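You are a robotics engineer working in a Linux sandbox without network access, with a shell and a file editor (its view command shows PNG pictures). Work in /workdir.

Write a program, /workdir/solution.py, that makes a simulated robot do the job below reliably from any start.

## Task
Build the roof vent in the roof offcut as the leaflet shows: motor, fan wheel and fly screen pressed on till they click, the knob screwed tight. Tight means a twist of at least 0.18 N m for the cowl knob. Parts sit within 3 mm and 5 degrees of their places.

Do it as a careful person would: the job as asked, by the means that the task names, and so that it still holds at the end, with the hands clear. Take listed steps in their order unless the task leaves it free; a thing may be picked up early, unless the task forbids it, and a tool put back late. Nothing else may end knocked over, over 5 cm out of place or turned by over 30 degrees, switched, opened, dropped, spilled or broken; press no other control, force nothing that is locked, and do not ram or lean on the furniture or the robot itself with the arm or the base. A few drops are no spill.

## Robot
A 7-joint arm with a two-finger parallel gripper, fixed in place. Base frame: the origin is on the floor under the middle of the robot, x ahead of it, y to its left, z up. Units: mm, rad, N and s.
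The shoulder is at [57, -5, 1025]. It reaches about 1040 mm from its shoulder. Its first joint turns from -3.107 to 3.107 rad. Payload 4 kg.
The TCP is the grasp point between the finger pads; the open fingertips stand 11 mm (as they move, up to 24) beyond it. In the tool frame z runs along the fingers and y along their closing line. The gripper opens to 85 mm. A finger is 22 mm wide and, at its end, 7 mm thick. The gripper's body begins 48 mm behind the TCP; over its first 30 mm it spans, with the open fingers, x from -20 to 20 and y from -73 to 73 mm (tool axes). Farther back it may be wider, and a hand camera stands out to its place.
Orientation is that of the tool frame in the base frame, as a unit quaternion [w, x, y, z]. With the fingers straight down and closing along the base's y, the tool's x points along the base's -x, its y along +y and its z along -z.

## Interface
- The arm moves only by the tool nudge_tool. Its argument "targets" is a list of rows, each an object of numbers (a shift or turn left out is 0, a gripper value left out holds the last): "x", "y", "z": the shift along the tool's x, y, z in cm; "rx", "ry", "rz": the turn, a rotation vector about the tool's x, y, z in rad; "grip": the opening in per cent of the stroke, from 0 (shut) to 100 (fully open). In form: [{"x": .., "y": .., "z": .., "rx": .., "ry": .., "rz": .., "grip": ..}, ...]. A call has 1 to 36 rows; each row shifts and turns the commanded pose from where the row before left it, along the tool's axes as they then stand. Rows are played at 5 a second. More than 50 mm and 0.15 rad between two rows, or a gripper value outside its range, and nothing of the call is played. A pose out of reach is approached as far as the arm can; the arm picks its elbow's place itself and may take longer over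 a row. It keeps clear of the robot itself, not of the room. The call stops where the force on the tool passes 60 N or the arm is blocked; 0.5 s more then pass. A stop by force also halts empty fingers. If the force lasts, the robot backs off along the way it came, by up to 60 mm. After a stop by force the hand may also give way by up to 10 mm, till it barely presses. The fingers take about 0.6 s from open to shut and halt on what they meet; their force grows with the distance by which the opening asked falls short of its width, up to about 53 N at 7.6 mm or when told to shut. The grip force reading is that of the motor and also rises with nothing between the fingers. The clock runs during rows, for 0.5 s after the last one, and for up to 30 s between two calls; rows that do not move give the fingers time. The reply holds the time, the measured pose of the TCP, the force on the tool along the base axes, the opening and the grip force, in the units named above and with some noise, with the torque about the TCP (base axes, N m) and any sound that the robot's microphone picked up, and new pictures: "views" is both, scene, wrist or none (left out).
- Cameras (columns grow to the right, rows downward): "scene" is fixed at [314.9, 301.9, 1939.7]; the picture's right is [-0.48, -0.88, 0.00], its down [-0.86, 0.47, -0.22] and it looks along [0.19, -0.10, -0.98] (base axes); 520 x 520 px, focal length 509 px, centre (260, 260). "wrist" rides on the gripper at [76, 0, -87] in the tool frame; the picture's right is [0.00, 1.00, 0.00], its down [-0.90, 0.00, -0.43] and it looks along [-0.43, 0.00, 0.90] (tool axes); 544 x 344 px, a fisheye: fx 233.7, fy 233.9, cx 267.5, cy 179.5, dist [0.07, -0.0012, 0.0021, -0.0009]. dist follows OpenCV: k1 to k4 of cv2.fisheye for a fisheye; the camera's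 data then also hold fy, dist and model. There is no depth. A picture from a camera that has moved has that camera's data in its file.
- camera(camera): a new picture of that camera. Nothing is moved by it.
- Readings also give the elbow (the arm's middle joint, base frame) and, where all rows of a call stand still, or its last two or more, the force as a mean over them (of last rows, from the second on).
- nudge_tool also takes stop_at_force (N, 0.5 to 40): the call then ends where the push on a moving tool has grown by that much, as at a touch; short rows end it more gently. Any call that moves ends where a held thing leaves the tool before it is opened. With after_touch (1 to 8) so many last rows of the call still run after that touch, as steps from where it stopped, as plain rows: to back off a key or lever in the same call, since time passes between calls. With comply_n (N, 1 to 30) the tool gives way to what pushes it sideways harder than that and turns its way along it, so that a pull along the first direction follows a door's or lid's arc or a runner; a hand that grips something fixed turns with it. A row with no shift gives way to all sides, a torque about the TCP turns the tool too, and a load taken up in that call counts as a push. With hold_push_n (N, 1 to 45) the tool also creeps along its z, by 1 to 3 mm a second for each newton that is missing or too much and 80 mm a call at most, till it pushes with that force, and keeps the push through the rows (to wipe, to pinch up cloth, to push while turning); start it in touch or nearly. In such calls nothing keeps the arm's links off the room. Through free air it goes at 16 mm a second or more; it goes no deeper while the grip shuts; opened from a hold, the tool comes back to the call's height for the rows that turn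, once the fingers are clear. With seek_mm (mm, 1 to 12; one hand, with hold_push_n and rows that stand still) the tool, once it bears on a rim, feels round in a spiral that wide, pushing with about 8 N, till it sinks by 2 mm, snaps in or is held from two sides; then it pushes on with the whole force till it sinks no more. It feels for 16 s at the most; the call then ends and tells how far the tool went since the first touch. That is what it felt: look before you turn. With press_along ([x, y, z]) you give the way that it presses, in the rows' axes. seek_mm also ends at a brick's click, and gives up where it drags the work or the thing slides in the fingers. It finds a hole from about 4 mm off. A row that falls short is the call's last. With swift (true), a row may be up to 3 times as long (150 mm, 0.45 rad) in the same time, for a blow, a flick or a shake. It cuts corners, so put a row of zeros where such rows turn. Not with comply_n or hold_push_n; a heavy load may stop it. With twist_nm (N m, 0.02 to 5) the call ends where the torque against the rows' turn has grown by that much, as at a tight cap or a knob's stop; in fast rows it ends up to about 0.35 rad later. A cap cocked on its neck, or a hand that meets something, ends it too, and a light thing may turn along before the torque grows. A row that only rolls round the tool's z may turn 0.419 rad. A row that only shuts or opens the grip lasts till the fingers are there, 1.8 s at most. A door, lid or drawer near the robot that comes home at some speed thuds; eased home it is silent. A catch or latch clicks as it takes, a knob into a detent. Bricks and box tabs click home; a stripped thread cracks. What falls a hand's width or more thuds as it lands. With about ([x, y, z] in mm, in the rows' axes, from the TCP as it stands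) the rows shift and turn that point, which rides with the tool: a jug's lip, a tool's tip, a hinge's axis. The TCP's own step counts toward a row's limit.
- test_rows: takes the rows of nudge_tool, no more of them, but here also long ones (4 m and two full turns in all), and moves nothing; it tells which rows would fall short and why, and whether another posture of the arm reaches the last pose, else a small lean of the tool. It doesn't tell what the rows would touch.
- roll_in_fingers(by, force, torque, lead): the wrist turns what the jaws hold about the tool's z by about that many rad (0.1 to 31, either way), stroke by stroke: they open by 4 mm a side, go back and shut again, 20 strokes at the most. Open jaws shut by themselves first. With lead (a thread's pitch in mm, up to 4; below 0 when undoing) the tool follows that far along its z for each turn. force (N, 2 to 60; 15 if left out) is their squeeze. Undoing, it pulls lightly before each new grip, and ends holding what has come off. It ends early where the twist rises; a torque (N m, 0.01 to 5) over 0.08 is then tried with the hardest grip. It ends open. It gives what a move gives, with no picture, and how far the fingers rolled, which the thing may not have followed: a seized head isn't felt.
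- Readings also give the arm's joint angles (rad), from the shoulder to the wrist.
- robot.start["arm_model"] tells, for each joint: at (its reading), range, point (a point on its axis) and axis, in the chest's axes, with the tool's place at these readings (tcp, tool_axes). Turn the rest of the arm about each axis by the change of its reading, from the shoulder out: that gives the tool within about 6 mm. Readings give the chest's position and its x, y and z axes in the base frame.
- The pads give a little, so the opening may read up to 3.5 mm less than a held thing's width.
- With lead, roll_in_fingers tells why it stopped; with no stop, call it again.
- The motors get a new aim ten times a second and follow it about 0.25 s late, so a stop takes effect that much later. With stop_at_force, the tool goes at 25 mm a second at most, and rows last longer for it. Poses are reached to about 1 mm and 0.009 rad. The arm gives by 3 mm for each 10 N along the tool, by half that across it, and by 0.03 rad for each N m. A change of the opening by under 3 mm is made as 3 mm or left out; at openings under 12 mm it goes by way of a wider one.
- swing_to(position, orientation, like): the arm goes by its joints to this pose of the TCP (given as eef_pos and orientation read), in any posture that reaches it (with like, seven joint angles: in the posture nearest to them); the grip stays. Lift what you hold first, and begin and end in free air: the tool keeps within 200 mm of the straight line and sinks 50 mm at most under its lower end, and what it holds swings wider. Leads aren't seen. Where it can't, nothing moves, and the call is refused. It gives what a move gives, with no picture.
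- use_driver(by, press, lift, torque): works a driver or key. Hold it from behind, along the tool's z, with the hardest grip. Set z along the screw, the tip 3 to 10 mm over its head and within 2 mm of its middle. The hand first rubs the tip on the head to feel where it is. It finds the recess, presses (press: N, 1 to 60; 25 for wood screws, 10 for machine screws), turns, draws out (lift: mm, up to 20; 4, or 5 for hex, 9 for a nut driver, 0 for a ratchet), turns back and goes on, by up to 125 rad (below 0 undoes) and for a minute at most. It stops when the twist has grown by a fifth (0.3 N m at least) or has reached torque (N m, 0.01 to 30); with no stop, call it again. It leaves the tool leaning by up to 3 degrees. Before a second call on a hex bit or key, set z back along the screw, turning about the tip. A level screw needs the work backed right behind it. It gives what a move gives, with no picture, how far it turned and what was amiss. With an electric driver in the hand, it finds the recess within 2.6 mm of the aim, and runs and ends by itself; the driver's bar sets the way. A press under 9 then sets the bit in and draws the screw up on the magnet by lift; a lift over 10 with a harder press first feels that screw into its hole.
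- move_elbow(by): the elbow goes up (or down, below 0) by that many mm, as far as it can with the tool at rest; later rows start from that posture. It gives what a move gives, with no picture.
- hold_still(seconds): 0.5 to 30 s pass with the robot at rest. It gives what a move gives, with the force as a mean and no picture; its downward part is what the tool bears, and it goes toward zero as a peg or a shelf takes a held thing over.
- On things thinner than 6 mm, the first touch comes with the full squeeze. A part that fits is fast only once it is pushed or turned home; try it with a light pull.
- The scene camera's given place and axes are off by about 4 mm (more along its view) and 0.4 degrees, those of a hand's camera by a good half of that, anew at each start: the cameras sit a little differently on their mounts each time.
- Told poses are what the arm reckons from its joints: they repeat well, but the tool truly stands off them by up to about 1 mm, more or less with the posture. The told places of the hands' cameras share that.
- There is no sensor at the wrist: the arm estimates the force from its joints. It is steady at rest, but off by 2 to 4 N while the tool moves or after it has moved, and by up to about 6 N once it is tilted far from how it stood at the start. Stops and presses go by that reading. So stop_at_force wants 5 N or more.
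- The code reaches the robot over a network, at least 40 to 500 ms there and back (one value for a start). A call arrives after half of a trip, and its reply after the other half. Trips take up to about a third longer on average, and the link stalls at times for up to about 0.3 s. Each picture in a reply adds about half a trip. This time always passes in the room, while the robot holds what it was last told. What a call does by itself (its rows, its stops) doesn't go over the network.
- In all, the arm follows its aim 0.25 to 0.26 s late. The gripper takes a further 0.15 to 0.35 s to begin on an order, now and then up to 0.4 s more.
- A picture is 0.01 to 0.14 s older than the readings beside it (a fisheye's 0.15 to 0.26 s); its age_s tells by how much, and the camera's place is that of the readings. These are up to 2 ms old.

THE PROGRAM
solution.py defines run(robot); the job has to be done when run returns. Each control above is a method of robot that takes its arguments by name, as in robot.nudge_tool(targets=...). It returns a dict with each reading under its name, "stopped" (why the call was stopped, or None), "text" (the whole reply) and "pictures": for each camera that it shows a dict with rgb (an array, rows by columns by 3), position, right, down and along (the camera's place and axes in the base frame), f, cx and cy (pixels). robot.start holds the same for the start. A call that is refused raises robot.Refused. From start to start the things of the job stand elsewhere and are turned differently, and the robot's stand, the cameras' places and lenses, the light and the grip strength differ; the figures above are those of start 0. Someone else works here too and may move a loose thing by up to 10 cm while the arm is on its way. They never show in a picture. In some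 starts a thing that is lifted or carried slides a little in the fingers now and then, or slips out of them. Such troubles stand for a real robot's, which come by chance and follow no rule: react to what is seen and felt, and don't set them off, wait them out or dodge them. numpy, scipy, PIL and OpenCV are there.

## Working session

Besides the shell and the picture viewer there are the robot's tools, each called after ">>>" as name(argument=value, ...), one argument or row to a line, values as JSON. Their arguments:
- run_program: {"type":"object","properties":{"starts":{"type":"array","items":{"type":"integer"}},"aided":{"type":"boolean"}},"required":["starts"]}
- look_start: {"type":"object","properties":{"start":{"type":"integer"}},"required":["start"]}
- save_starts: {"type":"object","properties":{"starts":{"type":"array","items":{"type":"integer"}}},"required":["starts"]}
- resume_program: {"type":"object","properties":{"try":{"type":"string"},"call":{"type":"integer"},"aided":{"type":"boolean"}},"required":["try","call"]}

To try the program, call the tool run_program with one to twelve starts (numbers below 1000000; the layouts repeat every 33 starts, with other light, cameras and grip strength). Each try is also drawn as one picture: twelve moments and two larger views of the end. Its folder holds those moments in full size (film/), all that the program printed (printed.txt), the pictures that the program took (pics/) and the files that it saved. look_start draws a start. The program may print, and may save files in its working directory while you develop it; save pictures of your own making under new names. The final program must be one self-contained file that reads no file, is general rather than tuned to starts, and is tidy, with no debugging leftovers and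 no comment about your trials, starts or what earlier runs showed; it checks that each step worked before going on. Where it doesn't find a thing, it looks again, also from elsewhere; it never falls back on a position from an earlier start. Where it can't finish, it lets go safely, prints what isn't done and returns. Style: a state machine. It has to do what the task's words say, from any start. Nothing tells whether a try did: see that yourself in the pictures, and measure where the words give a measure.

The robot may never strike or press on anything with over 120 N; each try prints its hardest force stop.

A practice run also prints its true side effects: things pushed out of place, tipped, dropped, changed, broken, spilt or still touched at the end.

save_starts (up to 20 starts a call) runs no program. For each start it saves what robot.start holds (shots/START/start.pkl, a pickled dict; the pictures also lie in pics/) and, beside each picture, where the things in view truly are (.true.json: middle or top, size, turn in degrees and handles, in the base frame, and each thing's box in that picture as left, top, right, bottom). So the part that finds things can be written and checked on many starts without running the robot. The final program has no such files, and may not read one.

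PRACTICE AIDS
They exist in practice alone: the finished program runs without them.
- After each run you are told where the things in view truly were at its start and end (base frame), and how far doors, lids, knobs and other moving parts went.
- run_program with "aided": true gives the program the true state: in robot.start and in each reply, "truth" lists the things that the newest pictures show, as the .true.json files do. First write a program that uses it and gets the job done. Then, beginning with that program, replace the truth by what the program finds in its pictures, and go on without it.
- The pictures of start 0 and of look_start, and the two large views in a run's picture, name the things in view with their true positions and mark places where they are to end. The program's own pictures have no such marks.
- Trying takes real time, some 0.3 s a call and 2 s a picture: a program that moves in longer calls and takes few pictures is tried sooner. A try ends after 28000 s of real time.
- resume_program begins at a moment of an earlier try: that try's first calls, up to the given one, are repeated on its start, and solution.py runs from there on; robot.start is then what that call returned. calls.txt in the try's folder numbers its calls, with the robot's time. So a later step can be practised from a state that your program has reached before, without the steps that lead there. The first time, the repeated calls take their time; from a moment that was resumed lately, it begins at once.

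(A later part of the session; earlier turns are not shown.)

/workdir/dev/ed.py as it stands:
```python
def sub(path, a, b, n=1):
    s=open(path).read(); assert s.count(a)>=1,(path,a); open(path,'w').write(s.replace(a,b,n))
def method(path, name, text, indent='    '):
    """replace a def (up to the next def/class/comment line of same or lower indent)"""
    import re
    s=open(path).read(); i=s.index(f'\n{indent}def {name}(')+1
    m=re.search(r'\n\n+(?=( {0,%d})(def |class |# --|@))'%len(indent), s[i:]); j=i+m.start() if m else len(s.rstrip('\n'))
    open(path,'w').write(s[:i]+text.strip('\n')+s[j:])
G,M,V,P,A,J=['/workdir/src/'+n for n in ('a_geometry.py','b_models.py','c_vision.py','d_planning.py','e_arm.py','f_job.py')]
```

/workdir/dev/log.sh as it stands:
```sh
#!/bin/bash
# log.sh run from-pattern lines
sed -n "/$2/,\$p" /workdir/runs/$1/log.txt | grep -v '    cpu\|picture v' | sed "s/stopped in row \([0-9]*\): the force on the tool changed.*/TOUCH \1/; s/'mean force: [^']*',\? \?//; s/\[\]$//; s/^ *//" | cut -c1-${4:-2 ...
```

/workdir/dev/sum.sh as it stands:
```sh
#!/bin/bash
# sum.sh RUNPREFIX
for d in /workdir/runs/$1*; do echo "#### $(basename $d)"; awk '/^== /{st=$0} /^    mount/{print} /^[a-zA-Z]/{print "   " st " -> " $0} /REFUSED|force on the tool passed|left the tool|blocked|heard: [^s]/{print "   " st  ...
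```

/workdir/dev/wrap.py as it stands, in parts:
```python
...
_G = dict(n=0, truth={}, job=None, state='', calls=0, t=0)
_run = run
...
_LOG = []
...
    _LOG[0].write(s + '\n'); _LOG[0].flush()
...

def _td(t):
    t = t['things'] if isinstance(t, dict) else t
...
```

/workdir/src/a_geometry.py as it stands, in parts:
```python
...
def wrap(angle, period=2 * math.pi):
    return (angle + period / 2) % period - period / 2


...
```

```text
.3} p[665.6, 249.4, 1012.8] F[0.9, 1.7, 1.4] T0.11 gap 31.3 q[0.3, 1.0, -0.4, 0.4, 0.4, 1.8, 1.7] stopped in row 5: the torque grew by the amount asked; the commanded pose is now the measured one ['stopped in row 5: the torque grew by the amount asked; the commanded pose is now the measured one']
      [315] t606 nudge 1 g42  p[665.6, 249.4, 1012.9] F[0.3, 1.3, 0.8] T0.10 gap 42.3 q[0.3, 1.0, -0.4, 0.4, 0.4, 1.8, 1.7]  ['mean force: [0.56, 1.45, 0.86]']
    cpu 0.0
== tighten cowl knob t606 call 315
      [316] t607 nudge 2  p[665.8, 249.7, 1013.4] F[0.8, 0.0, -0.6] T0.02 gap 42.9 q[0.4, 1.0, 0.1, 0.4, -0.1, 1.8, 1.0]  
      [317] t609 nudge 1 g0  p[665.3, 249.8, 1012.8] F[-0.5, -0.1, -0.1] T0.10 gap 31.9 q[0.4, 1.0, 0.1, 0.4, -0.1, 1.8, 1.0]  ['mean force: [-0.14, -0.32, -0.2]']
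      [318] t611 nudge 5  p[665.4, 250.1, 1013.1] F[-2.5, -1.5, 0.9] T0.53 gap 31.9 q[0.4, 1.0, 0.2, 0.4, -0.1, 1.8, 0.8]  
      [319] t612 nudge 1 g42  p[666.1, 249.7, 1013.1] F[0.6, -0.8, -0.1] T0.13 gap 42.3 q[0.4, 1.0, 0.2, 0.4, -0.1, 1.8, 0.8]  ['mean force: [-0.56, -1.17, -0.13]']
      [320] t614 nudge 5  p[666.0, 248.9, 1042.7] F[0.4, -1.1, 1.2] T0.20 gap 42.3 q[0.4, 0.9, 0.1, 0.4, -0.1, 1.8, 0.8]  ['mean force: [0.31, -1.08, 1.23]']
    cpu 0.0
== inspect cowl knob t614 call 320
      [321] t615 nudge 1 g60  p[666.0, 248.9, 1042.7] F[0.3, -1.1, 1.2] gap 60.3 q[0.4, 0.9, 0.1, 0.4, -0.1, 1.8, 0.8]  ['mean force: [0.35, -1.14, 1.16]']
      [322] t618 nudge 12  p[665.5, 250.2, 1065.2] F[0.1, 0.0, -0.1] gap 60.3 q[0.4, 0.9, 0.2, 0.4, -0.2, 1.8, 0.0]  ['mean force: [0.04, -0.08, -0.29]']
      [323] picture v066 wrist
    fit roof offcut sup 1.00/38 c[664.8 249.8 870.6] yaw 0.1 tilt 0.0 | true [665.0, 250.0, 870.0] yaw -90.0 tilt 0 err [-0.2 -0.2  0.6]
    fit cowl knob sup 0.89/61 c[664.6 249.7 996.6] yaw 44.0 tilt 0.0 | true [665.0, 250.0, 997.0] yaw 99.0 tilt 0 err [-0.4 -0.3 -0.4]
    fit cowl knob sup 0.87/61 c[665.5 250.1 998.7] yaw 44.0 tilt 6.6 | true [665.0, 250.0, 997.0] yaw 99.0 tilt 0 err [0.5 0.1 1.7]
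    cpu 0.3
== next_part cowl knob t618 call 323
    cpu 0.0
== finish cowl knob t618 call 323
      [324] t620 nudge 1 g85  p[665.5, 250.2, 1065.1] F[0.1, 0.0, -0.1] gap 85.3 q[0.4, 0.9, 0.2, 0.4, -0.2, 1.8, 0.0]  ['mean force: [0.09, 0.01, -0.08]']
      [325] t622 nudge 11  p[568.8, 210.2, 1159.8] F[0.7, -0.9, 0.2] gap 85.3 q[0.6, 0.2, 0.2, 1.4, -0.1, 1.1, 0.1]  ['mean force: [0.63, -0.95, 0.26]']
    cpu 0.0
The vent is built.
END t 622.5 calls 325 pictures 66

start 104: the program ran to its end; ended at 576 s after 322 calls; force stops 0; side effects: none; picture: runs/022_start104/film.png
truly, at the start (base frame, mm): square seal middle [467.0, 425.0, 854.0], turned 88.0 degrees; vent body middle [691.0, 577.0, 876.0], turned 40.0 degrees; vent cowl middle [685.0, -163.0, 870.0], turned 172.0 degrees; fan motor middle [616.0, 411.0, 864.0], turned -54.0 degrees; fan wheel middle [438.0, 122.0, 861.0], turned -39.0 degrees; fly screen middle [474.0, -17.0, 886.0], turned 3.0 degrees; cowl knob middle [512.0, -163.0, 859.0], turned 4.0 degrees; roof offcut middle [615.0, 200.0, 870.0], turned -90.0 degrees
truly, at the end (base frame, mm): square seal middle [615.0, 200.0, 894.0], turned 0.0 degrees; vent body middle [615.0, 200.0, 908.0], turned -1.0 degrees; vent cowl middle [616.0, 200.0, 967.0], turned -144.0 degrees; cowl knob middle [615.0, 200.0, 997.0], turned 23.0 degrees; roof offcut middle [615.0, 200.0, 870.0], turned -90.0 degrees; vent leaflet middle [835.0, 200.0, 983.0], turned -88.0 degrees
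5] F[-0.5, 0.9, -1.3] T-0.24 gap 31.7 q[0.1, 0.8, -0.7, 0.9, 0.5, 1.6, 0.8] stopped in row 10: the torque grew by the amount asked; the commanded pose is now the measured one ['stopped in row 10: the torque grew by the amount asked; the commanded pose is now the measured one']
      [312] t560 nudge 1 g42  p[615.5, 198.9, 1012.6] F[-0.1, 0.3, -1.6] T0.00 gap 41.6 q[0.1, 0.8, -0.7, 0.9, 0.5, 1.6, 0.8]  ['mean force: [-0.31, 0.61, -1.56]']
    cpu 0.0
== tighten cowl knob t560 call 312
      [313] t561 nudge 1  p[615.4, 199.2, 1013.0] F[-0.6, 0.0, -2.9] T-0.05 gap 41.6 q[0.1, 0.8, -0.7, 0.9, 0.4, 1.6, 0.8]  
      [314] t563 nudge 1 g0  p[615.4, 198.7, 1013.0] F[-1.4, 0.6, -2.3] T0.05 gap 31.7 q[0.1, 0.8, -0.7, 0.9, 0.4, 1.6, 0.8]  ['mean force: [-1.17, 0.38, -2.42]']
      [315] t564 nudge 5  p[615.3, 198.8, 1013.0] F[-0.8, 0.4, -1.1] T0.52 gap 31.7 q[0.1, 0.8, -0.6, 0.9, 0.4, 1.5, 0.6]  
      [316] t566 nudge 1 g42  p[615.3, 198.8, 1013.0] F[-0.8, 0.8, -0.9] T-0.01 gap 42.4 q[0.1, 0.8, -0.6, 0.9, 0.4, 1.5, 0.5]  ['mean force: [-0.76, 0.69, -1.02]']
      [317] t567 nudge 5  p[615.1, 198.9, 1043.0] F[-0.3, 0.3, -0.8] T-0.10 gap 42.4 q[0.1, 0.8, -0.6, 0.8, 0.4, 1.6, 0.6]  ['mean force: [-0.41, 0.28, -0.68]']
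    cpu 0.0
== inspect cowl knob t567 call 317
      [318] t568 nudge 1 g60  p[615.2, 198.9, 1043.0] F[-0.3, 0.3, -0.8] gap 60.3 q[0.1, 0.8, -0.6, 0.8, 0.4, 1.6, 0.6]  ['mean force: [-0.34, 0.29, -0.78]']
      [319] t571 nudge 12  p[615.8, 199.4, 1064.2] F[-0.5, 1.8, -1.3] gap 60.3 q[0.2, 0.8, -0.5, 0.7, 0.3, 1.7, -0.2]  ['mean force: [-0.42, 1.81, -1.3]']
      [320] picture v067 wrist
    fit roof offcut sup 1.00/38 c[615.6 199.3 869.8] yaw 0.1 tilt 0.0 | true [615.0, 200.0, 870.0] yaw -90.0 tilt 0 err [ 0.6 -0.7 -0.2]
    fit cowl knob sup 0.90/62 c[615.2 199.  996.3] yaw 44.8 tilt 0.0 | true [615.0, 200.0, 997.0] yaw 23.0 tilt 0 err [ 0.2 -1.  -0.7]
    fit cowl knob sup 0.97/62 c[615.8 199.3 997.7] yaw 44.8 tilt 1.0 | true [615.0, 200.0, 997.0] yaw 23.0 tilt 0 err [ 0.8 -0.7  0.7]
    cpu 0.3
== next_part cowl knob t571 call 320
    cpu 0.0
== finish cowl knob t571 call 320
      [321] t573 nudge 1 g85  p[615.8, 199.4, 1064.2] F[-0.4, 1.8, -1.4] gap 85.3 q[0.2, 0.8, -0.5, 0.7, 0.3, 1.7, -0.2]  ['mean force: [-0.4, 1.78, -1.31]']
      [322] t576 nudge 11  p[578.2, 185.8, 1160.3] F[-0.1, 0.7, -1.0] gap 85.3 q[-0.1, 0.3, -0.5, 1.3, 0.2, 1.1, -0.1]  ['mean force: [-0.21, 0.72, -1.15]']
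    cpu 0.0
The vent is built.
END t 576.1 calls 322 pictures 67

start 105: the program ran to its end; ended at 616 s after 322 calls; force stops 0; side effects: none; picture: runs/022_start105/film.png
truly, at the start (base frame, mm): square seal middle [458.0, 351.0, 854.0], turned 179.0 degrees; vent body middle [648.0, 393.0, 876.0], turned -102.0 degrees; vent cowl middle [771.0, -261.0, 870.0], turned -91.0 degrees; fan motor middle [582.0, -86.0, 864.0], turned 44.0 degrees; fan wheel middle [428.0, 114.0, 861.0], turned -156.0 degrees; fly screen middle [427.0, -127.0, 886.0], turned 26.0 degrees; cowl knob middle [519.0, -311.0, 859.0], turned -164.0 degrees; roof offcut middle [615.0, 100.0, 870.0], turned -90.0 degrees; vent leaflet middle [849.0, 100.0, 983.0], turned -90.0 degrees
truly, at the end (base frame, mm): vent body middle [615.0, 100.0, 908.0], turned 179.0 degrees; vent cowl middle [615.0, 100.0, 967.0], turned -69.0 degrees; cowl knob middle [615.0, 100.0, 997.0], turned -144.0 degrees; roof offcut middle [615.0, 100.0, 870.0], turned -90.0 degrees; vent leaflet middle [849.0, 100.0, 983.0], turned -90.0 degrees
e: [0.21, -0.63, 0.94]']
      [310] t596 nudge 1 g0  p[616.1, 100.9, 1014.2] F[-1.7, -0.4, 1.4] T0.01 gap 31.9 q[-0.1, 0.7, -0.7, 1.0, 0.4, 1.5, 0.7]  ['mean force: [-1.29, -0.62, 1.52]']
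      [311] t598 nudge 5  p[615.9, 100.6, 1014.3] F[0.5, -2.0, 0.7] T0.35 gap 31.9 q[-0.1, 0.7, -0.6, 1.0, 0.4, 1.5, 0.5]  
      [312] t599 nudge 1 g42  p[617.0, 101.1, 1014.2] F[1.0, -0.5, -0.6] T0.19 gap 41.5 q[-0.1, 0.7, -0.6, 1.0, 0.4, 1.5, 0.5]  ['mean force: [0.31, -1.25, -0.04]']
      [313] t600 nudge 1  p[617.0, 101.1, 1014.3] F[1.0, -0.5, -0.6] T0.17 gap 41.5 q[-0.1, 0.7, -0.6, 1.0, 0.4, 1.5, 0.5]  ['mean force: [0.97, -0.56, -0.63]']
      [314] t602 nudge 1 g0  p[616.8, 101.2, 1014.4] F[0.8, 0.7, -0.1] T0.19 gap 31.9 q[-0.1, 0.7, -0.6, 1.0, 0.4, 1.5, 0.5]  ['mean force: [0.87, 0.37, -0.25]']
      [315] t604 nudge 5  p[616.9, 100.9, 1014.4] F[2.0, -1.6, 3.4] T0.61 gap 31.9 q[-0.1, 0.7, -0.5, 1.0, 0.3, 1.5, 0.3]  
      [316] t605 nudge 1 g42  p[616.6, 100.2, 1013.6] F[1.7, -0.7, 0.5] T0.04 gap 41.5 q[-0.1, 0.7, -0.5, 1.0, 0.3, 1.5, 0.3]  ['mean force: [2.18, -0.68, 2.04]']
      [317] t607 nudge 5  p[616.9, 100.2, 1043.7] F[0.6, 0.3, 0.6] T0.13 gap 41.5 q[-0.1, 0.7, -0.5, 0.9, 0.3, 1.6, 0.3]  ['mean force: [0.55, 0.04, 0.83]']
    cpu 0.0
== inspect cowl knob t607 call 317
      [318] t608 nudge 1 g60  p[616.9, 100.2, 1043.5] F[0.6, 0.3, 0.7] gap 60.9 q[-0.1, 0.7, -0.5, 0.9, 0.3, 1.6, 0.3]  ['mean force: [0.5, 0.28, 0.66]']
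      [319] t611 nudge 10  p[617.7, 100.6, 1065.6] F[0.0, -0.6, 1.4] gap 60.9 q[0.0, 0.7, -0.4, 0.9, 0.3, 1.6, -0.1]  ['mean force: [0.38, -0.6, 1.34]']
      [320] picture v068 wrist
    fit roof offcut sup 0.95/41 c[616.9 100.1 871.2] yaw 0.2 tilt 0.0 | true [615.0, 100.0, 870.0] yaw -90.0 tilt 0 err [1.9 0.1 1.2]
    fit cowl knob sup 0.90/62 c[616.3 100.1 997.2] yaw 45.2 tilt 0.0 | true [615.0, 100.0, 997.0] yaw -144.0 tilt 0 err [1.3 0.1 0.2]
    fit cowl knob sup 0.92/62 c[616.5 100.1 997.6] yaw 45.2 tilt 0.4 | true [615.0, 100.0, 997.0] yaw -144.0 tilt 0 err [1.5 0.1 0.6]
    cpu 0.2
== next_part cowl knob t611 call 320
    cpu 0.0
== finish cowl knob t611 call 320
      [321] t613 nudge 1 g85  p[617.7, 100.6, 1065.6] F[0.1, -0.6, 1.3] gap 85.3 q[0.0, 0.7, -0.4, 0.9, 0.3, 1.6, -0.1]  ['mean force: [0.11, -0.59, 1.39]']
      [322] t616 nudge 12  p[600.8, 96.8, 1160.5] F[1.3, 1.0, 1.1] gap 85.3 q[-0.2, 0.2, -0.5, 1.4, 0.2, 1.1, -0.1]  ['mean force: [1.28, 0.87, 0.9]']
    cpu 0.0
The vent is built.
END t 615.7 calls 322 pictures 68

start 106: the program ran to its end; ended at 605 s after 329 calls; force stops 0; side effects: none; picture: runs/022_start106/film.png
truly, at the start (base frame, mm): square seal middle [469.0, 400.0, 854.0], turned -168.0 degrees; vent body middle [679.0, 513.0, 876.0], turned -58.0 degrees; vent cowl middle [633.0, -107.0, 870.0], turned -94.0 degrees; fan motor middle [546.0, -263.0, 864.0], turned -65.0 degrees; fan wheel middle [420.0, 145.0, 861.0], turned -46.0 degrees; fly screen middle [462.0, -58.0, 886.0], turned -95.0 degrees; cowl knob middle [408.0, -211.0, 859.0], turned -132.0 degrees
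truly, at the end (base frame, mm): vent body middle [615.0, 150.0, 908.0], turned -90.0 degrees; vent cowl middle [614.0, 149.0, 967.0], turned -72.0 degrees; cowl knob middle [615.0, 150.0, 997.0], turned -88.0 degrees; roof offcut middle [615.0, 150.0, 870.0], turned -90.0 degrees; vent leaflet middle [849.0, 150.0, 983.0], turned -90.0 degrees
ose is now the measured one ['stopped in row 7: the torque grew by the amount asked; the commanded pose is now the measured one']
      [318] t586 nudge 1 g42  p[614.2, 150.0, 1012.5] F[0.6, -0.5, -0.7] T0.10 gap 42.4 q[-0.1, 0.8, -0.8, 1.0, 0.6, 1.6, 1.0]  ['mean force: [0.57, -0.33, -0.8]']
    cpu 0.0
== tighten cowl knob t586 call 318
      [319] t587 nudge 1  p[614.5, 149.5, 1012.7] F[0.7, 0.3, -0.1] T0.10 gap 42.4 q[0.0, 0.7, -0.6, 1.0, 0.4, 1.5, 0.8]  
      [320] t588 nudge 4  p[613.7, 150.7, 1012.6] F[0.4, -0.1, -0.8] T0.11 gap 42.4 q[0.0, 0.7, -0.6, 1.0, 0.4, 1.5, 0.8]  ['mean force: [0.33, -0.1, -0.83]']
      [321] t590 nudge 1 g0  p[614.0, 150.4, 1012.2] F[1.7, -0.3, 0.7] T0.08 gap 32.0 q[0.0, 0.7, -0.6, 1.0, 0.4, 1.5, 0.8]  ['mean force: [1.06, -0.1, 0.19]']
      [322] t592 nudge 5  p[614.1, 150.5, 1012.2] F[0.9, 0.9, 0.3] T0.46 gap 32.0 q[0.0, 0.7, -0.5, 1.0, 0.3, 1.5, 0.6]  
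      [323] t594 nudge 1 g42  p[614.2, 150.5, 1012.3] F[0.4, 1.2, 0.0] T0.06 gap 42.4 q[0.0, 0.7, -0.5, 1.0, 0.3, 1.5, 0.6]  ['mean force: [0.57, 1.15, 0.03]']
      [324] t595 nudge 5  p[614.0, 151.0, 1042.1] F[-0.2, -0.7, -0.3] T0.02 gap 42.4 q[0.1, 0.7, -0.5, 0.9, 0.3, 1.6, 0.6]  ['mean force: [-0.18, -0.66, -0.04]']
    cpu 0.0
== inspect cowl knob t595 call 324
      [325] t597 nudge 1 g60  p[614.0, 151.0, 1042.0] F[-0.2, -0.6, -0.3] gap 60.4 q[0.1, 0.7, -0.5, 0.9, 0.3, 1.6, 0.6]  ['mean force: [-0.2, -0.68, -0.31]']
      [326] t600 nudge 12  p[614.0, 149.9, 1064.4] F[1.0, -0.1, 0.3] gap 60.4 q[0.1, 0.7, -0.3, 0.8, 0.2, 1.6, -0.1]  ['mean force: [0.92, -0.03, 0.22]']
      [327] picture v069 wrist
    fit roof offcut sup 1.00/38 c[613.7 151.1 869.5] yaw 0.2 tilt 0.0 | true [615.0, 150.0, 870.0] yaw -90.0 tilt 0 err [-1.3  1.1 -0.5]
    fit cowl knob sup 0.92/62 c[613.1 150.3 995.9] yaw 45.4 tilt 0.0 | true [615.0, 150.0, 997.0] yaw -88.0 tilt 0 err [-1.9  0.3 -1.1]
    fit cowl knob sup 0.95/62 c[613.5 150.4 996.9] yaw 45.4 tilt 0.5 | true [615.0, 150.0, 997.0] yaw -88.0 tilt 0 err [-1.5  0.4 -0.1]
    cpu 0.3
== next_part cowl knob t600 call 327
    cpu 0.0
== finish cowl knob t600 call 327
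      [328] t602 nudge 1 g85  p[614.0, 149.9, 1064.4] F[1.0, 0.0, 0.3] gap 85.2 q[0.1, 0.7, -0.3, 0.8, 0.2, 1.6, -0.1]  ['mean force: [0.98, -0.04, 0.29]']
      [329] t605 nudge 12  p[590.0, 144.5, 1159.9] F[1.5, -0.8, -1.0] gap 85.2 q[-0.0, 0.2, -0.4, 1.4, 0.1, 1.1, -0.1]  ['mean force: [1.48, -0.63, -1.14]']
    cpu 0.0
The vent is built.
END t 604.8 calls 329 pictures 69

start 107: the program ran to its end; ended at 521 s after 303 calls; force stops 0; side effects: none; picture: runs/022_start107/film.png
truly, at the start (base frame, mm): square seal middle [571.0, 460.0, 854.0], turned 109.0 degrees; vent body middle [811.0, 486.0, 876.0], turned 2.0 degrees; vent cowl middle [654.0, -217.0, 870.0], turned -151.0 degrees; fan motor middle [508.0, 141.0, 864.0], turned -123.0 degrees; fan wheel middle [480.0, 295.0, 861.0], turned 22.0 degrees; fly screen middle [463.0, -143.0, 886.0], turned 95.0 degrees; cowl knob middle [455.0, 12.0, 859.0], turned -25.0 degrees
truly, at the end (base frame, mm): vent body middle [665.0, 150.0, 908.0], turned -1.0 degrees; vent cowl middle [666.0, 150.0, 967.0], turned -130.0 degrees; cowl knob middle [665.0, 150.0, 997.0], turned -18.0 degrees; roof offcut middle [665.0, 150.0, 870.0], turned -90.0 degrees; vent leaflet middle [899.0, 150.0, 983.0], turned -90.0 degrees
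d one ['stopped in row 16: the torque grew by the amount asked; the commanded pose is now the measured one']
      [292] t504 nudge 1 g42  p[665.8, 150.1, 1010.9] F[0.0, -1.0, 0.1] T-0.12 gap 42.0 q[0.2, 0.8, -0.1, 0.7, 0.1, 1.6, -0.2]  ['mean force: [-0.2, -0.97, -0.17]']
    cpu 0.0
== tighten cowl knob t504 call 292
      [293] t506 nudge 4  p[665.7, 150.0, 1010.9] F[-0.3, -1.5, 0.0] T-0.11 gap 42.0 q[0.1, 0.9, -0.6, 0.7, 0.5, 1.6, 0.8]  
      [294] t507 nudge 4  p[666.4, 150.7, 1013.0] F[-1.4, -2.1, 0.0] T-0.08 gap 42.0 q[0.1, 0.9, -0.6, 0.7, 0.5, 1.7, 0.8]  ['mean force: [-1.66, -1.93, -0.13]']
      [295] t509 nudge 1 g0  p[665.7, 151.3, 1013.3] F[-1.3, -2.2, -0.2] T-0.02 gap 31.2 q[0.1, 0.9, -0.6, 0.7, 0.5, 1.7, 0.8]  ['mean force: [-1.62, -2.3, -0.02]']
      [296] t510 nudge 5  p[665.9, 151.1, 1013.3] F[-0.7, -1.5, 0.1] T0.29 gap 31.2 q[0.1, 0.9, -0.6, 0.7, 0.4, 1.7, 0.6]  
      [297] t512 nudge 1 g42  p[665.9, 151.1, 1013.5] F[-0.8, -2.3, 1.2] T-0.25 gap 42.0 q[0.1, 0.9, -0.6, 0.7, 0.4, 1.7, 0.6]  ['mean force: [-0.65, -1.69, 0.69]']
      [298] t513 nudge 5  p[666.1, 150.4, 1043.0] F[-0.9, -1.7, -1.2] T-0.14 gap 42.0 q[0.1, 0.9, -0.6, 0.6, 0.4, 1.8, 0.6]  ['mean force: [-0.9, -1.86, -1.19]']
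    cpu 0.0
== inspect cowl knob t513 call 298
      [299] t514 nudge 1 g60  p[666.0, 150.4, 1043.0] F[-0.8, -1.7, -1.3] gap 60.0 q[0.1, 0.9, -0.6, 0.6, 0.4, 1.8, 0.6]  ['mean force: [-0.94, -1.73, -1.28]']
      [300] t517 nudge 12  p[666.9, 150.7, 1065.3] F[-0.4, 0.6, -1.3] gap 60.0 q[0.2, 0.9, -0.4, 0.4, 0.4, 1.8, -0.1]  ['mean force: [-0.22, 0.65, -1.03]']
      [301] picture v061 wrist
    fit roof offcut sup 1.00/40 c[665.8 150.6 870. ] yaw -0.0 tilt 0.0 | true [665.0, 150.0, 870.0] yaw -90.0 tilt 0 err [0.8 0.6 0. ]
    fit cowl knob sup 0.94/62 c[665.4 150.  996.6] yaw 22.7 tilt 0.0 | true [665.0, 150.0, 997.0] yaw -18.0 tilt 0 err [ 0.4  0.  -0.4]
    fit cowl knob sup 0.95/62 c[665.6 150.1 997. ] yaw 22.7 tilt 0.5 | true [665.0, 150.0, 997.0] yaw -18.0 tilt 0 err [0.6 0.1 0. ]
    cpu 0.3
== next_part cowl knob t517 call 301
    cpu 0.0
== finish cowl knob t517 call 301
      [302] t519 nudge 1 g85  p[666.9, 150.7, 1065.2] F[-0.3, 0.7, -1.3] gap 84.7 q[0.2, 0.9, -0.4, 0.4, 0.4, 1.8, -0.1]  ['mean force: [-0.35, 0.67, -1.19]']
      [303] t521 nudge 10  p[593.3, 132.6, 1159.9] F[-1.3, -1.0, -0.2] gap 84.7 q[-0.2, 0.3, -0.6, 1.4, 0.2, 1.1, -0.2]  ['mean force: [-1.07, -0.87, -0.27]']
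    cpu 0.0
The vent is built.
END t 521.2 calls 303 pictures 61

start 108: the program ran to its end; ended at 643 s after 336 calls; force stops 0; side effects: none; picture: runs/022_start108/film.png
truly, at the start (base frame, mm): square seal middle [539.0, 525.0, 854.0], turned 174.0 degrees; vent body middle [749.0, 490.0, 876.0], turned 67.0 degrees; vent cowl middle [671.0, -64.0, 870.0], turned -87.0 degrees; fan motor middle [469.0, 213.0, 864.0], turned -148.0 degrees; fan wheel middle [510.0, 369.0, 861.0], turned 156.0 degrees; fly screen middle [476.0, -166.0, 886.0], turned 52.0 degrees; cowl knob middle [443.0, -315.0, 859.0], turned -94.0 degrees; roof offcut middle [665.0, 150.0, 870.0], turned -90.0 degrees
truly, at the end (base frame, mm): vent body middle [665.0, 150.0, 908.0], turned -1.0 degrees; vent cowl middle [666.0, 150.0, 967.0], turned -65.0 degrees; cowl knob middle [665.0, 150.0, 997.0], turned -49.0 degrees; roof offcut middle [665.0, 150.0, 870.0], turned -90.0 degrees; vent leaflet middle [899.0, 150.0, 983.0], turned -90.0 degrees
012.1] F[-0.6, -2.0, -1.2] T-0.14 gap 31.3 q[0.1, 0.9, -0.4, 0.7, 0.3, 1.6, 0.8] stopped in row 10: the torque grew by the amount asked; the commanded pose is now the measured one ['stopped in row 10: the torque grew by the amount asked; the commanded pose is now the measured one']
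      [326] t626 nudge 1 g42  p[665.3, 150.5, 1012.1] F[-0.5, -2.3, -1.2] T0.02 gap 42.4 q[0.1, 0.9, -0.4, 0.7, 0.3, 1.6, 0.8]  ['mean force: [-0.57, -2.16, -1.27]']
    cpu 0.0
== tighten cowl knob t626 call 326
      [327] t627 nudge 1  p[665.3, 150.5, 1012.4] F[-0.1, -2.4, 1.1] T0.06 gap 42.4 q[0.1, 0.9, -0.4, 0.7, 0.3, 1.6, 0.9]  
      [328] t629 nudge 1 g0  p[665.2, 150.6, 1012.2] F[-0.3, -2.1, 1.2] T0.05 gap 31.6 q[0.1, 0.9, -0.4, 0.7, 0.3, 1.6, 0.9]  ['mean force: [-0.29, -2.27, 1.16]']
      [329] t630 nudge 5  p[665.4, 150.5, 1012.2] F[1.1, -2.5, -0.1] T0.49 gap 31.6 q[0.1, 0.9, -0.4, 0.7, 0.3, 1.6, 0.6]  
      [330] t632 nudge 1 g42  p[665.4, 150.5, 1012.2] F[0.8, -2.6, -0.1] T0.12 gap 42.1 q[0.1, 0.9, -0.4, 0.7, 0.3, 1.6, 0.6]  ['mean force: [0.88, -2.55, -0.19]']
      [331] t634 nudge 5  p[665.2, 150.4, 1042.2] F[-0.7, -1.8, 0.3] T0.12 gap 42.1 q[0.1, 0.9, -0.4, 0.6, 0.3, 1.7, 0.7]  ['mean force: [-1.01, -2.11, 0.55]']
    cpu 0.0
== inspect cowl knob t634 call 331
      [332] t635 nudge 1 g60  p[665.2, 150.4, 1042.2] F[-0.8, -1.9, 0.3] gap 59.9 q[0.1, 0.9, -0.4, 0.6, 0.3, 1.7, 0.7]  ['mean force: [-0.79, -1.87, 0.34]']
      [333] t638 nudge 12  p[665.8, 150.7, 1064.3] F[0.4, -2.7, 0.3] gap 59.9 q[0.2, 0.9, -0.3, 0.5, 0.2, 1.8, -0.1]  ['mean force: [0.25, -2.51, 0.29]']
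      [334] picture v073 wrist
    fit roof offcut sup 0.97/39 c[665.4 150.6 869.9] yaw 0.2 tilt 0.0 | true [665.0, 150.0, 870.0] yaw -90.0 tilt 0 err [ 0.4  0.6 -0.1]
    fit cowl knob sup 0.92/62 c[665.  150.3 996.2] yaw 67.9 tilt 0.0 | true [665.0, 150.0, 997.0] yaw -49.0 tilt 0 err [-0.   0.3 -0.8]
    fit cowl knob sup 0.95/62 c[665.7 150.5 997.6] yaw 67.9 tilt 1.2 | true [665.0, 150.0, 997.0] yaw -49.0 tilt 0 err [0.7 0.5 0.6]
    cpu 0.3
== next_part cowl knob t638 call 334
    cpu 0.0
== finish cowl knob t638 call 334
      [335] t640 nudge 1 g85  p[665.8, 150.7, 1064.2] F[0.4, -2.6, 0.4] gap 85.3 q[0.2, 0.9, -0.3, 0.5, 0.2, 1.8, -0.1]  ['mean force: [0.38, -2.59, 0.36]']
      [336] t643 nudge 10  p[593.5, 132.6, 1159.8] F[0.5, -1.4, -0.3] gap 85.3 q[-0.0, 0.2, -0.3, 1.4, 0.1, 1.1, -0.1]  ['mean force: [0.18, -1.5, -0.05]']
    cpu 0.0
The vent is built.
END t 642.9 calls 336 pictures 73

start 109: the program ran to its end; ended at 851 s after 461 calls; force stops 0; side effects: none; picture: runs/022_start109/film.png
truly, at the start (base frame, mm): square seal middle [503.0, 429.0, 854.0], turned -106.0 degrees; vent body middle [706.0, 508.0, 876.0], turned 53.0 degrees; vent cowl middle [681.0, -109.0, 870.0], turned -79.0 degrees; fan motor middle [487.0, 23.0, 864.0], turned 12.0 degrees; fan wheel middle [476.0, 130.0, 861.0], turned -170.0 degrees; fly screen middle [487.0, -94.0, 886.0], turned -131.0 degrees; cowl knob middle [522.0, -226.0, 859.0], turned 157.0 degrees
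truly, at the end (base frame, mm): vent body middle [665.0, 150.0, 908.0], turned 0.0 degrees; vent cowl middle [665.0, 150.0, 967.0], turned -59.0 degrees; cowl knob middle [80.0, 163.0, 55.0], turned -125.0 degrees; van curtain middle [630.0, 899.0, 851.0], its own corners [[467.0, 1109.0, 851.0], [467.0, 705.0, 851.0], [785.0, 697.0, 851.0], [784.0, 1099.0, 851.0]], 100% lying open
0 | true [666.0, 149.0, 894.0] yaw 180.0 tilt 0 err [-1.4  0.8 -0.2]
    thing vent body c[664.5 150.  907.9] yaw 0.3 tilt 0.0 | true [665.0, 150.0, 908.0] yaw 0.0 tilt 0 err [-0.5 -0.  -0.1]
    thing fan motor c[664.6 149.3 908.1] yaw -22.1 tilt 0.0
    thing cowl knob c[394.6 736.1 859.3] yaw 0.0 tilt 0.0 | true [80.0, 163.0, 55.0] yaw -125.0 tilt 0 err [314.6 573.1 804.3]
    cpu 1.4
== approach cowl knob t835 call 453
      [454] t837 nudge 1 g54  p[-30.8, 542.7, 1159.4] F[-1.7, -0.1, 0.7] gap 54.1 q[1.2, 0.3, -0.8, 1.4, 0.3, 1.1, -0.2]  ['mean force: [-1.81, -0.19, 0.67]']
      [455] t843 nudge 26  p[396.0, 736.3, 949.7] F[-1.8, -0.3, -0.2] gap 54.1 q[1.1, 1.1, -0.4, 0.4, 0.4, 1.2, -0.1]  ['mean force: [-1.72, -0.09, -0.26]']
      [456] picture v124 wrist
    fit cowl knob sup 0.34/59 c[384.9 736.9 859.3] yaw 0.0 tilt 0.0 | true [80.0, 163.0, 55.0] yaw -125.0 tilt 0 err [304.9 573.9 804.3]
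    fit cowl knob sup 0.31/64 c[270.1 959.9 859.3] yaw 0.0 tilt 0.0 | true [80.0, 163.0, 55.0] yaw -125.0 tilt 0 err [190.1 796.9 804.3]
    fit cowl knob sup 0.00/0 c[468.  622.  859.3] yaw 0.0 tilt 0.0 | true [80.0, 163.0, 55.0] yaw -125.0 tilt 0 err [388.  459.  804.3]
cowl knob: it is not where it was
    cpu 0.3
== approach cowl knob t843 call 456
      [457] t844 nudge 1 g54  p[396.0, 736.2, 949.7] F[-2.0, -0.3, -0.2] gap 54.1 q[1.1, 1.1, -0.4, 0.4, 0.4, 1.2, -0.1]  ['mean force: [-1.88, -0.24, -0.22]']
      [458] t848 nudge 16  p[270.8, 960.2, 945.7] F[-0.4, 2.2, 0.4] gap 54.1 q[1.3, 1.3, -0.4, 0.4, 0.5, 0.4, -0.2]  ['mean force: [-0.49, 2.3, 0.22]']
      [459] picture v125 wrist
    fit cowl knob sup 0.00/0 c[286.1 943.9 859.3] yaw 0.0 tilt 0.0 | true [80.0, 163.0, 55.0] yaw -125.0 tilt 0 err [206.1 780.9 804.3]
    fit cowl knob sup 0.00/0 c[372.  925.  859.3] yaw 0.0 tilt 0.0 | true [80.0, 163.0, 55.0] yaw -125.0 tilt 0 err [292.  762.  804.3]
    fit cowl knob sup 0.00/0 c[165.  955.  859.3] yaw 0.0 tilt 0.0 | true [80.0, 163.0, 55.0] yaw -125.0 tilt 0 err [ 85.  792.  804.3]
cowl knob: it is not where it was
    cpu 0.2
== give_up cowl knob t848 call 459
      [460] t849 nudge 1 g55  p[270.8, 960.2, 945.9] F[-0.4, 2.0, 0.4] gap 54.1 q[1.3, 1.3, -0.4, 0.4, 0.5, 0.4, -0.2]  ['mean force: [-0.37, 2.12, 0.36]']
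      [461] t851 nudge 9  p[270.8, 960.8, 1025.8] F[-1.2, 3.9, 0.9] gap 54.1 q[1.3, 1.2, -0.4, 0.3, 0.5, 0.5, -0.2]  ['mean force: [-1.16, 3.91, 0.91]']
    cpu 0.0
Not done (it is not where it was): cowl knob.
END t 851.3 calls 461 pictures 125

start 110: the program ran to its end; ended at 544 s after 315 calls; force stops 0; side effects: none; picture: runs/022_start110/film.png
truly, at the start (base frame, mm): square seal middle [554.0, 444.0, 854.0], turned -5.0 degrees; vent body middle [769.0, 479.0, 876.0], turned -59.0 degrees; vent cowl middle [682.0, -72.0, 870.0], turned -88.0 degrees; fan motor middle [584.0, -226.0, 864.0], turned 14.0 degrees; fan wheel middle [483.0, 54.0, 861.0], turned 174.0 degrees; fly screen middle [474.0, -271.0, 886.0], turned -168.0 degrees; cowl knob middle [487.0, -81.0, 859.0], turned -20.0 degrees; roof offcut middle [665.0, 150.0, 870.0], turned -90.0 degrees
truly, at the end (base frame, mm): vent body middle [665.0, 150.0, 908.0], turned -91.0 degrees; vent cowl middle [665.0, 150.0, 967.0], turned -67.0 degrees; cowl knob middle [665.0, 150.0, 997.0], turned 1.0 degrees; roof offcut middle [665.0, 150.0, 870.0], turned -90.0 degrees; vent leaflet middle [899.0, 150.0, 983.0], turned -90.0 degrees
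 0.3} p[665.1, 150.3, 1013.0] F[0.2, 2.1, 0.0] T-0.09 gap 32.0 q[0.1, 0.9, -0.5, 0.7, 0.4, 1.7, 1.3] stopped in row 7: the torque grew by the amount asked; the commanded pose is now the measured one ['stopped in row 7: the torque grew by the amount asked; the commanded pose is now the measured one']
      [305] t528 nudge 1 g42  p[665.1, 150.3, 1013.0] F[-0.6, 1.2, 0.2] T0.02 gap 41.9 q[0.1, 0.9, -0.5, 0.7, 0.4, 1.7, 1.4]  ['mean force: [-0.38, 1.44, -0.13]']
    cpu 0.0
== tighten cowl knob t528 call 305
      [306] t530 nudge 2  p[665.0, 150.4, 1012.9] F[0.3, 0.4, -1.1] T0.04 gap 41.9 q[0.2, 0.8, -0.1, 0.7, 0.1, 1.6, 1.0]  
      [307] t531 nudge 1 g0  p[665.1, 150.0, 1013.4] F[-0.2, -0.2, -0.8] T0.03 gap 32.0 q[0.2, 0.8, -0.1, 0.7, 0.1, 1.6, 1.0]  ['mean force: [-0.03, 0.04, -0.86]']
      [308] t533 nudge 5  p[665.1, 150.0, 1013.4] F[0.6, 0.3, -0.2] T0.37 gap 32.0 q[0.2, 0.8, -0.1, 0.7, 0.1, 1.6, 0.7]  
      [309] t534 nudge 1 g42  p[665.2, 150.0, 1013.5] F[0.2, 0.6, 0.0] T0.03 gap 41.6 q[0.2, 0.8, -0.1, 0.7, 0.1, 1.6, 0.7]  ['mean force: [0.4, 0.54, -0.28]']
      [310] t535 nudge 5  p[665.3, 150.4, 1043.5] F[0.2, 1.1, -0.3] T0.04 gap 41.6 q[0.2, 0.8, -0.1, 0.6, 0.1, 1.7, 0.7]  ['mean force: [0.26, 1.13, -0.09]']
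    cpu 0.0
== inspect cowl knob t535 call 310
      [311] t537 nudge 1 g60  p[665.3, 150.3, 1043.5] F[0.2, 1.1, -0.3] gap 60.8 q[0.2, 0.8, -0.1, 0.6, 0.1, 1.7, 0.7]  ['mean force: [0.23, 1.08, -0.26]']
      [312] t540 nudge 12  p[665.3, 150.8, 1064.6] F[0.0, 1.5, -0.6] gap 60.8 q[0.2, 0.9, 0.0, 0.5, -0.0, 1.8, 0.0]  ['mean force: [-0.04, 1.36, -0.56]']
      [313] picture v066 wrist
    fit roof offcut sup 0.97/38 c[665.2 150.4 870.1] yaw 0.0 tilt 0.0 | true [665.0, 150.0, 870.0] yaw -90.0 tilt 0 err [0.2 0.4 0.1]
    fit cowl knob sup 0.95/62 c[664.6 150.2 996.5] yaw 22.6 tilt 0.0 | true [665.0, 150.0, 997.0] yaw 1.0 tilt 0 err [-0.4  0.2 -0.5]
    fit cowl knob sup 0.95/62 c[664.8 150.2 996.9] yaw 22.6 tilt 0.9 | true [665.0, 150.0, 997.0] yaw 1.0 tilt 0 err [-0.2  0.2 -0.1]
    cpu 0.3
== next_part cowl knob t540 call 313
    cpu 0.0
== finish cowl knob t540 call 313
      [314] t541 nudge 1 g85  p[665.3, 150.8, 1064.6] F[-0.1, 1.5, -0.6] gap 85.1 q[0.2, 0.9, 0.0, 0.5, -0.0, 1.8, 0.0]  ['mean force: [-0.07, 1.49, -0.55]']
      [315] t544 nudge 10  p[593.3, 132.4, 1159.8] F[0.6, 0.3, -2.4] gap 85.1 q[0.2, 0.2, -0.0, 1.4, 0.0, 1.1, 0.0]  ['mean force: [0.73, 0.37, -2.35]']
    cpu 0.0
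The vent is built.
END t 543.6 calls 315 pictures 66

start 111: the program ran to its end; ended at 549 s after 308 calls; force stops 0; side effects: none; picture: runs/022_start111/film.png
truly, at the start (base frame, mm): square seal middle [445.0, 429.0, 854.0], turned -86.0 degrees; vent body middle [633.0, 400.0, 876.0], turned -1.0 degrees; vent cowl middle [626.0, -61.0, 870.0], turned -91.0 degrees; fan motor middle [467.0, 223.0, 864.0], turned 110.0 degrees; fan wheel middle [440.0, 87.0, 861.0], turned 75.0 degrees; fly screen middle [414.0, -67.0, 886.0], turned 92.0 degrees; cowl knob middle [652.0, -229.0, 859.0], turned 62.0 degrees
truly, at the end (base frame, mm): vent body middle [614.0, 150.0, 908.0], turned -90.0 degrees; vent cowl middle [614.0, 149.0, 967.0], turned -68.0 degrees; cowl knob middle [614.0, 150.0, 997.0], turned 60.0 degrees; roof offcut middle [615.0, 150.0, 870.0], turned -90.0 degrees; vent leaflet middle [849.0, 150.0, 983.0], turned -90.0 degrees
sured one ['stopped in row 9: the torque grew by the amount asked; the commanded pose is now the measured one']
      [297] t531 nudge 1 g42  p[614.9, 148.8, 1011.5] F[-1.0, -0.3, -2.2] T0.03 gap 41.4 q[-0.0, 0.8, -0.7, 1.0, 0.5, 1.5, 0.9]  ['mean force: [-1.21, -0.23, -2.3]']
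    cpu 0.0
== tighten cowl knob t531 call 297
      [298] t532 nudge 1  p[614.7, 149.9, 1012.0] F[-2.0, -0.2, -1.9] T0.07 gap 41.4 q[-0.0, 0.8, -0.7, 1.0, 0.4, 1.5, 0.7]  
      [299] t534 nudge 4  p[616.1, 148.0, 1012.4] F[-2.1, 0.7, -2.0] T0.14 gap 41.4 q[-0.0, 0.8, -0.7, 1.0, 0.4, 1.5, 0.7]  ['mean force: [-2.11, 0.57, -2.05]']
      [300] t535 nudge 1 g0  p[615.7, 148.5, 1012.6] F[-4.3, 0.8, -1.9] T0.04 gap 31.9 q[-0.0, 0.8, -0.7, 1.0, 0.4, 1.5, 0.7]  ['mean force: [-3.3, 0.51, -1.8]']
      [301] t536 nudge 5  p[615.8, 148.8, 1012.7] F[-2.4, 1.4, -2.1] T0.58 gap 31.9 q[-0.0, 0.7, -0.6, 1.0, 0.4, 1.5, 0.5]  
      [302] t538 nudge 1 g42  p[616.1, 147.3, 1013.1] F[-0.6, 1.3, -3.8] T-0.01 gap 42.6 q[-0.0, 0.7, -0.6, 1.0, 0.4, 1.5, 0.5]  ['mean force: [-1.27, 1.26, -3.15]']
      [303] t539 nudge 5  p[616.3, 147.9, 1042.4] F[0.1, 0.6, -5.1] T-0.05 gap 42.6 q[0.0, 0.7, -0.6, 0.9, 0.4, 1.6, 0.5]  ['mean force: [0.04, 0.67, -5.01]']
    cpu 0.0
== inspect cowl knob t539 call 303
      [304] t541 nudge 1 g60  p[616.3, 147.8, 1042.3] F[0.1, 0.8, -5.2] gap 60.4 q[0.0, 0.7, -0.6, 0.9, 0.4, 1.6, 0.5]  ['mean force: [0.08, 0.71, -5.18]']
      [305] t544 nudge 12  p[615.8, 148.3, 1064.5] F[-0.1, -1.3, -1.6] gap 60.4 q[0.1, 0.7, -0.5, 0.8, 0.3, 1.7, -0.2]  ['mean force: [-0.37, -1.44, -1.57]']
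      [306] picture v064 wrist
    fit roof offcut sup 0.97/40 c[615.  148.9 869.9] yaw 0.1 tilt 0.0 | true [615.0, 150.0, 870.0] yaw -90.0 tilt 0 err [ 0.  -1.1 -0.1]
    fit cowl knob sup 0.95/62 c[613.8 148.9 996. ] yaw 22.8 tilt 0.0 | true [614.0, 150.0, 997.0] yaw 60.0 tilt 0 err [-0.2 -1.1 -1. ]
    fit cowl knob sup 0.95/62 c[614.1 149.  996.5] yaw 22.8 tilt 0.5 | true [614.0, 150.0, 997.0] yaw 60.0 tilt 0 err [ 0.1 -1.  -0.5]
    cpu 0.3
== next_part cowl knob t544 call 306
    cpu 0.0
== finish cowl knob t544 call 306
      [307] t545 nudge 1 g85  p[615.9, 148.3, 1064.5] F[-0.2, -1.3, -1.7] gap 85.1 q[0.1, 0.7, -0.5, 0.8, 0.3, 1.7, -0.2]  ['mean force: [-0.19, -1.38, -1.6]']
      [308] t548 nudge 12  p[590.9, 143.1, 1160.3] F[1.1, -2.3, -2.2] gap 85.1 q[-0.1, 0.3, -0.5, 1.4, 0.2, 1.1, -0.1]  ['mean force: [1.13, -2.25, -2.41]']
    cpu 0.0
The vent is built.
END t 548.5 calls 308 pictures 64
```

```bash
cd /workdir; python3 - <<'EOF'
exec(open('/workdir/dev/ed.py').read())
sub('/workdir/dev/wrap.py','''_run = run
''','''_run = run
import builtins as _bi
_LOG = []
def print(*a):
    s = ' '.join(map(str, a))
    if not _LOG: _LOG.append(open('log.txt', 'a'))
    _LOG[0].write(s + '\\n'); _LOG[0].flush()
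    if s.startswith(('Not done', 'The vent', 'END', 'Traceback')): _bi.print(s)
''')
EOF
for r in runs/02[12]*; do cp $r/printed.txt $r/log.txt; done; sed -i 's/printed.txt/log.txt/' dev/log.sh dev/sum.sh; dev/sum.sh 022 150 | grep -v mount | uniq -c -f8 | head -90
```

```text
      1 #### 022_start100
      1    == carry square seal t76 call 35 :: [36] t80 nudge 21  p[502.3, 322.3, 933.4] F[0.3, -1.2, 0.9] gap 0.0 q[0.7, 0.7, 0.1, 1.3, -0.0, 1.2, -0.5] stop
      1    == carry square seal t76 call 35 -> square seal: it slipped out of the fingers
      1    == approach square seal t82 call 37 -> square seal: it is not where it was
     12    == search square seal t86 call 40 -> square seal: it was not found
      1    == give_up square seal t336 call 160 -> Not done (it was not found): square seal, vent body, fan motor, fan wheel, fly screen, vent cowl, cowl knob
      1    == give_up square seal t336 call 160 -> END t 339.9 calls 162 pictures 84
      1 #### 022_start101
      1    == finish cowl knob t576 call 302 -> The vent is built.
      1    == finish cowl knob t576 call 302 -> END t 580.7 calls 304 pictures 61
      1 #### 022_start102
      1    == reach fan motor t149 call 73 -> fan motor: it has been moved
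      1    == approach fan motor t156 call 75 -> fan motor: it is not where it was
      1    == finish cowl knob t685 call 352 -> The vent is built.
      1    == finish cowl knob t685 call 352 -> END t 689.9 calls 354 pictures 74
      1 #### 022_start103
      1    == finish cowl knob t618 call 323 -> The vent is built.
      1    == finish cowl knob t618 call 323 -> END t 622.5 calls 325 pictures 66
      1 #### 022_start104
      1    == approach fan wheel t253 call 143 -> fan wheel: it is not where it was
      1    == finish cowl knob t571 call 320 -> The vent is built.
      1    == finish cowl knob t571 call 320 -> END t 576.1 calls 322 pictures 67
      1 #### 022_start105
      1    == finish cowl knob t611 call 320 -> The vent is built.
      1    == finish cowl knob t611 call 320 -> END t 615.7 calls 322 pictures 68
      1 #### 022_start106
      1    == reach fan motor t140 call 71 -> fan motor: it has been moved
      1    == finish cowl knob t600 call 327 -> The vent is built.
      1    == finish cowl knob t600 call 327 -> END t 604.8 calls 329 pictures 69
      1 #### 022_start107
      1    == finish cowl knob t517 call 301 -> The vent is built.
      1    == finish cowl knob t517 call 301 -> END t 521.2 calls 303 pictures 61
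      1 #### 022_start108
      1    == approach vent body t96 call 45 -> vent body: it is not where it was
      1    == press fly screen t369 call 204 :: [216] t385 nudge 7  p[664.7, 150.1, 1007.0] F[-0.5, -0.9, 0.4] gap 34.0 q[0.4, 0.8, 0.5, 0.7, -0.4, 1.6, 0.1] 
      1    == press fly screen t369 call 204 -> fly screen: stopped in row 3: the held thing left the tool; the commanded pose is now the measured one
      1    == press fly screen t369 call 204 :: reen: stopped in row 3: the held thing left the tool; the commanded pose is now the measured one
      1    == finish cowl knob t638 call 334 -> The vent is built.
      1    == finish cowl knob t638 call 334 -> END t 642.9 calls 336 pictures 73
      1 #### 022_start109
      1    == set_down cowl knob t401 call 257 :: [259] t404 nudge 1 g44  p[667.8, 151.0, 1023.6] F[-0.6, -2.1, -0.1] gap 44.6 q[0.3, 0.9, 0.1, 0.6, -0.1, 1.7
      1    == screw cowl knob t404 call 259 :: [260] t407 nudge 7  p[668.3, 150.4, 1023.5] F[-0.6, -1.1, 1.5] T-0.13 gap 44.6 q[0.1, 0.9, -0.7, 0.6, 0.5, 1.7,
      1    == inspect cowl knob t602 call 338 -> cowl knob: it is not in its place
     13    == approach cowl knob t606 call 341 -> cowl knob: it is not where it was
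      1    == give_up cowl knob t848 call 459 -> Not done (it is not where it was): cowl knob.
      1    == give_up cowl knob t848 call 459 -> END t 851.3 calls 461 pictures 125
      1 #### 022_start110
      1    == finish cowl knob t540 call 313 -> The vent is built.
      1    == finish cowl knob t540 call 313 -> END t 543.6 calls 315 pictures 66
      1 #### 022_start111
      1    == reach vent body t98 call 49 -> vent body: it has been moved
      1    == approach vent body t102 call 51 -> vent body: it is not where it was
      1    == finish cowl knob t544 call 306 -> The vent is built.
      1    == finish cowl knob t544 call 306 -> END t 548.5 calls 308 pictures 64
```

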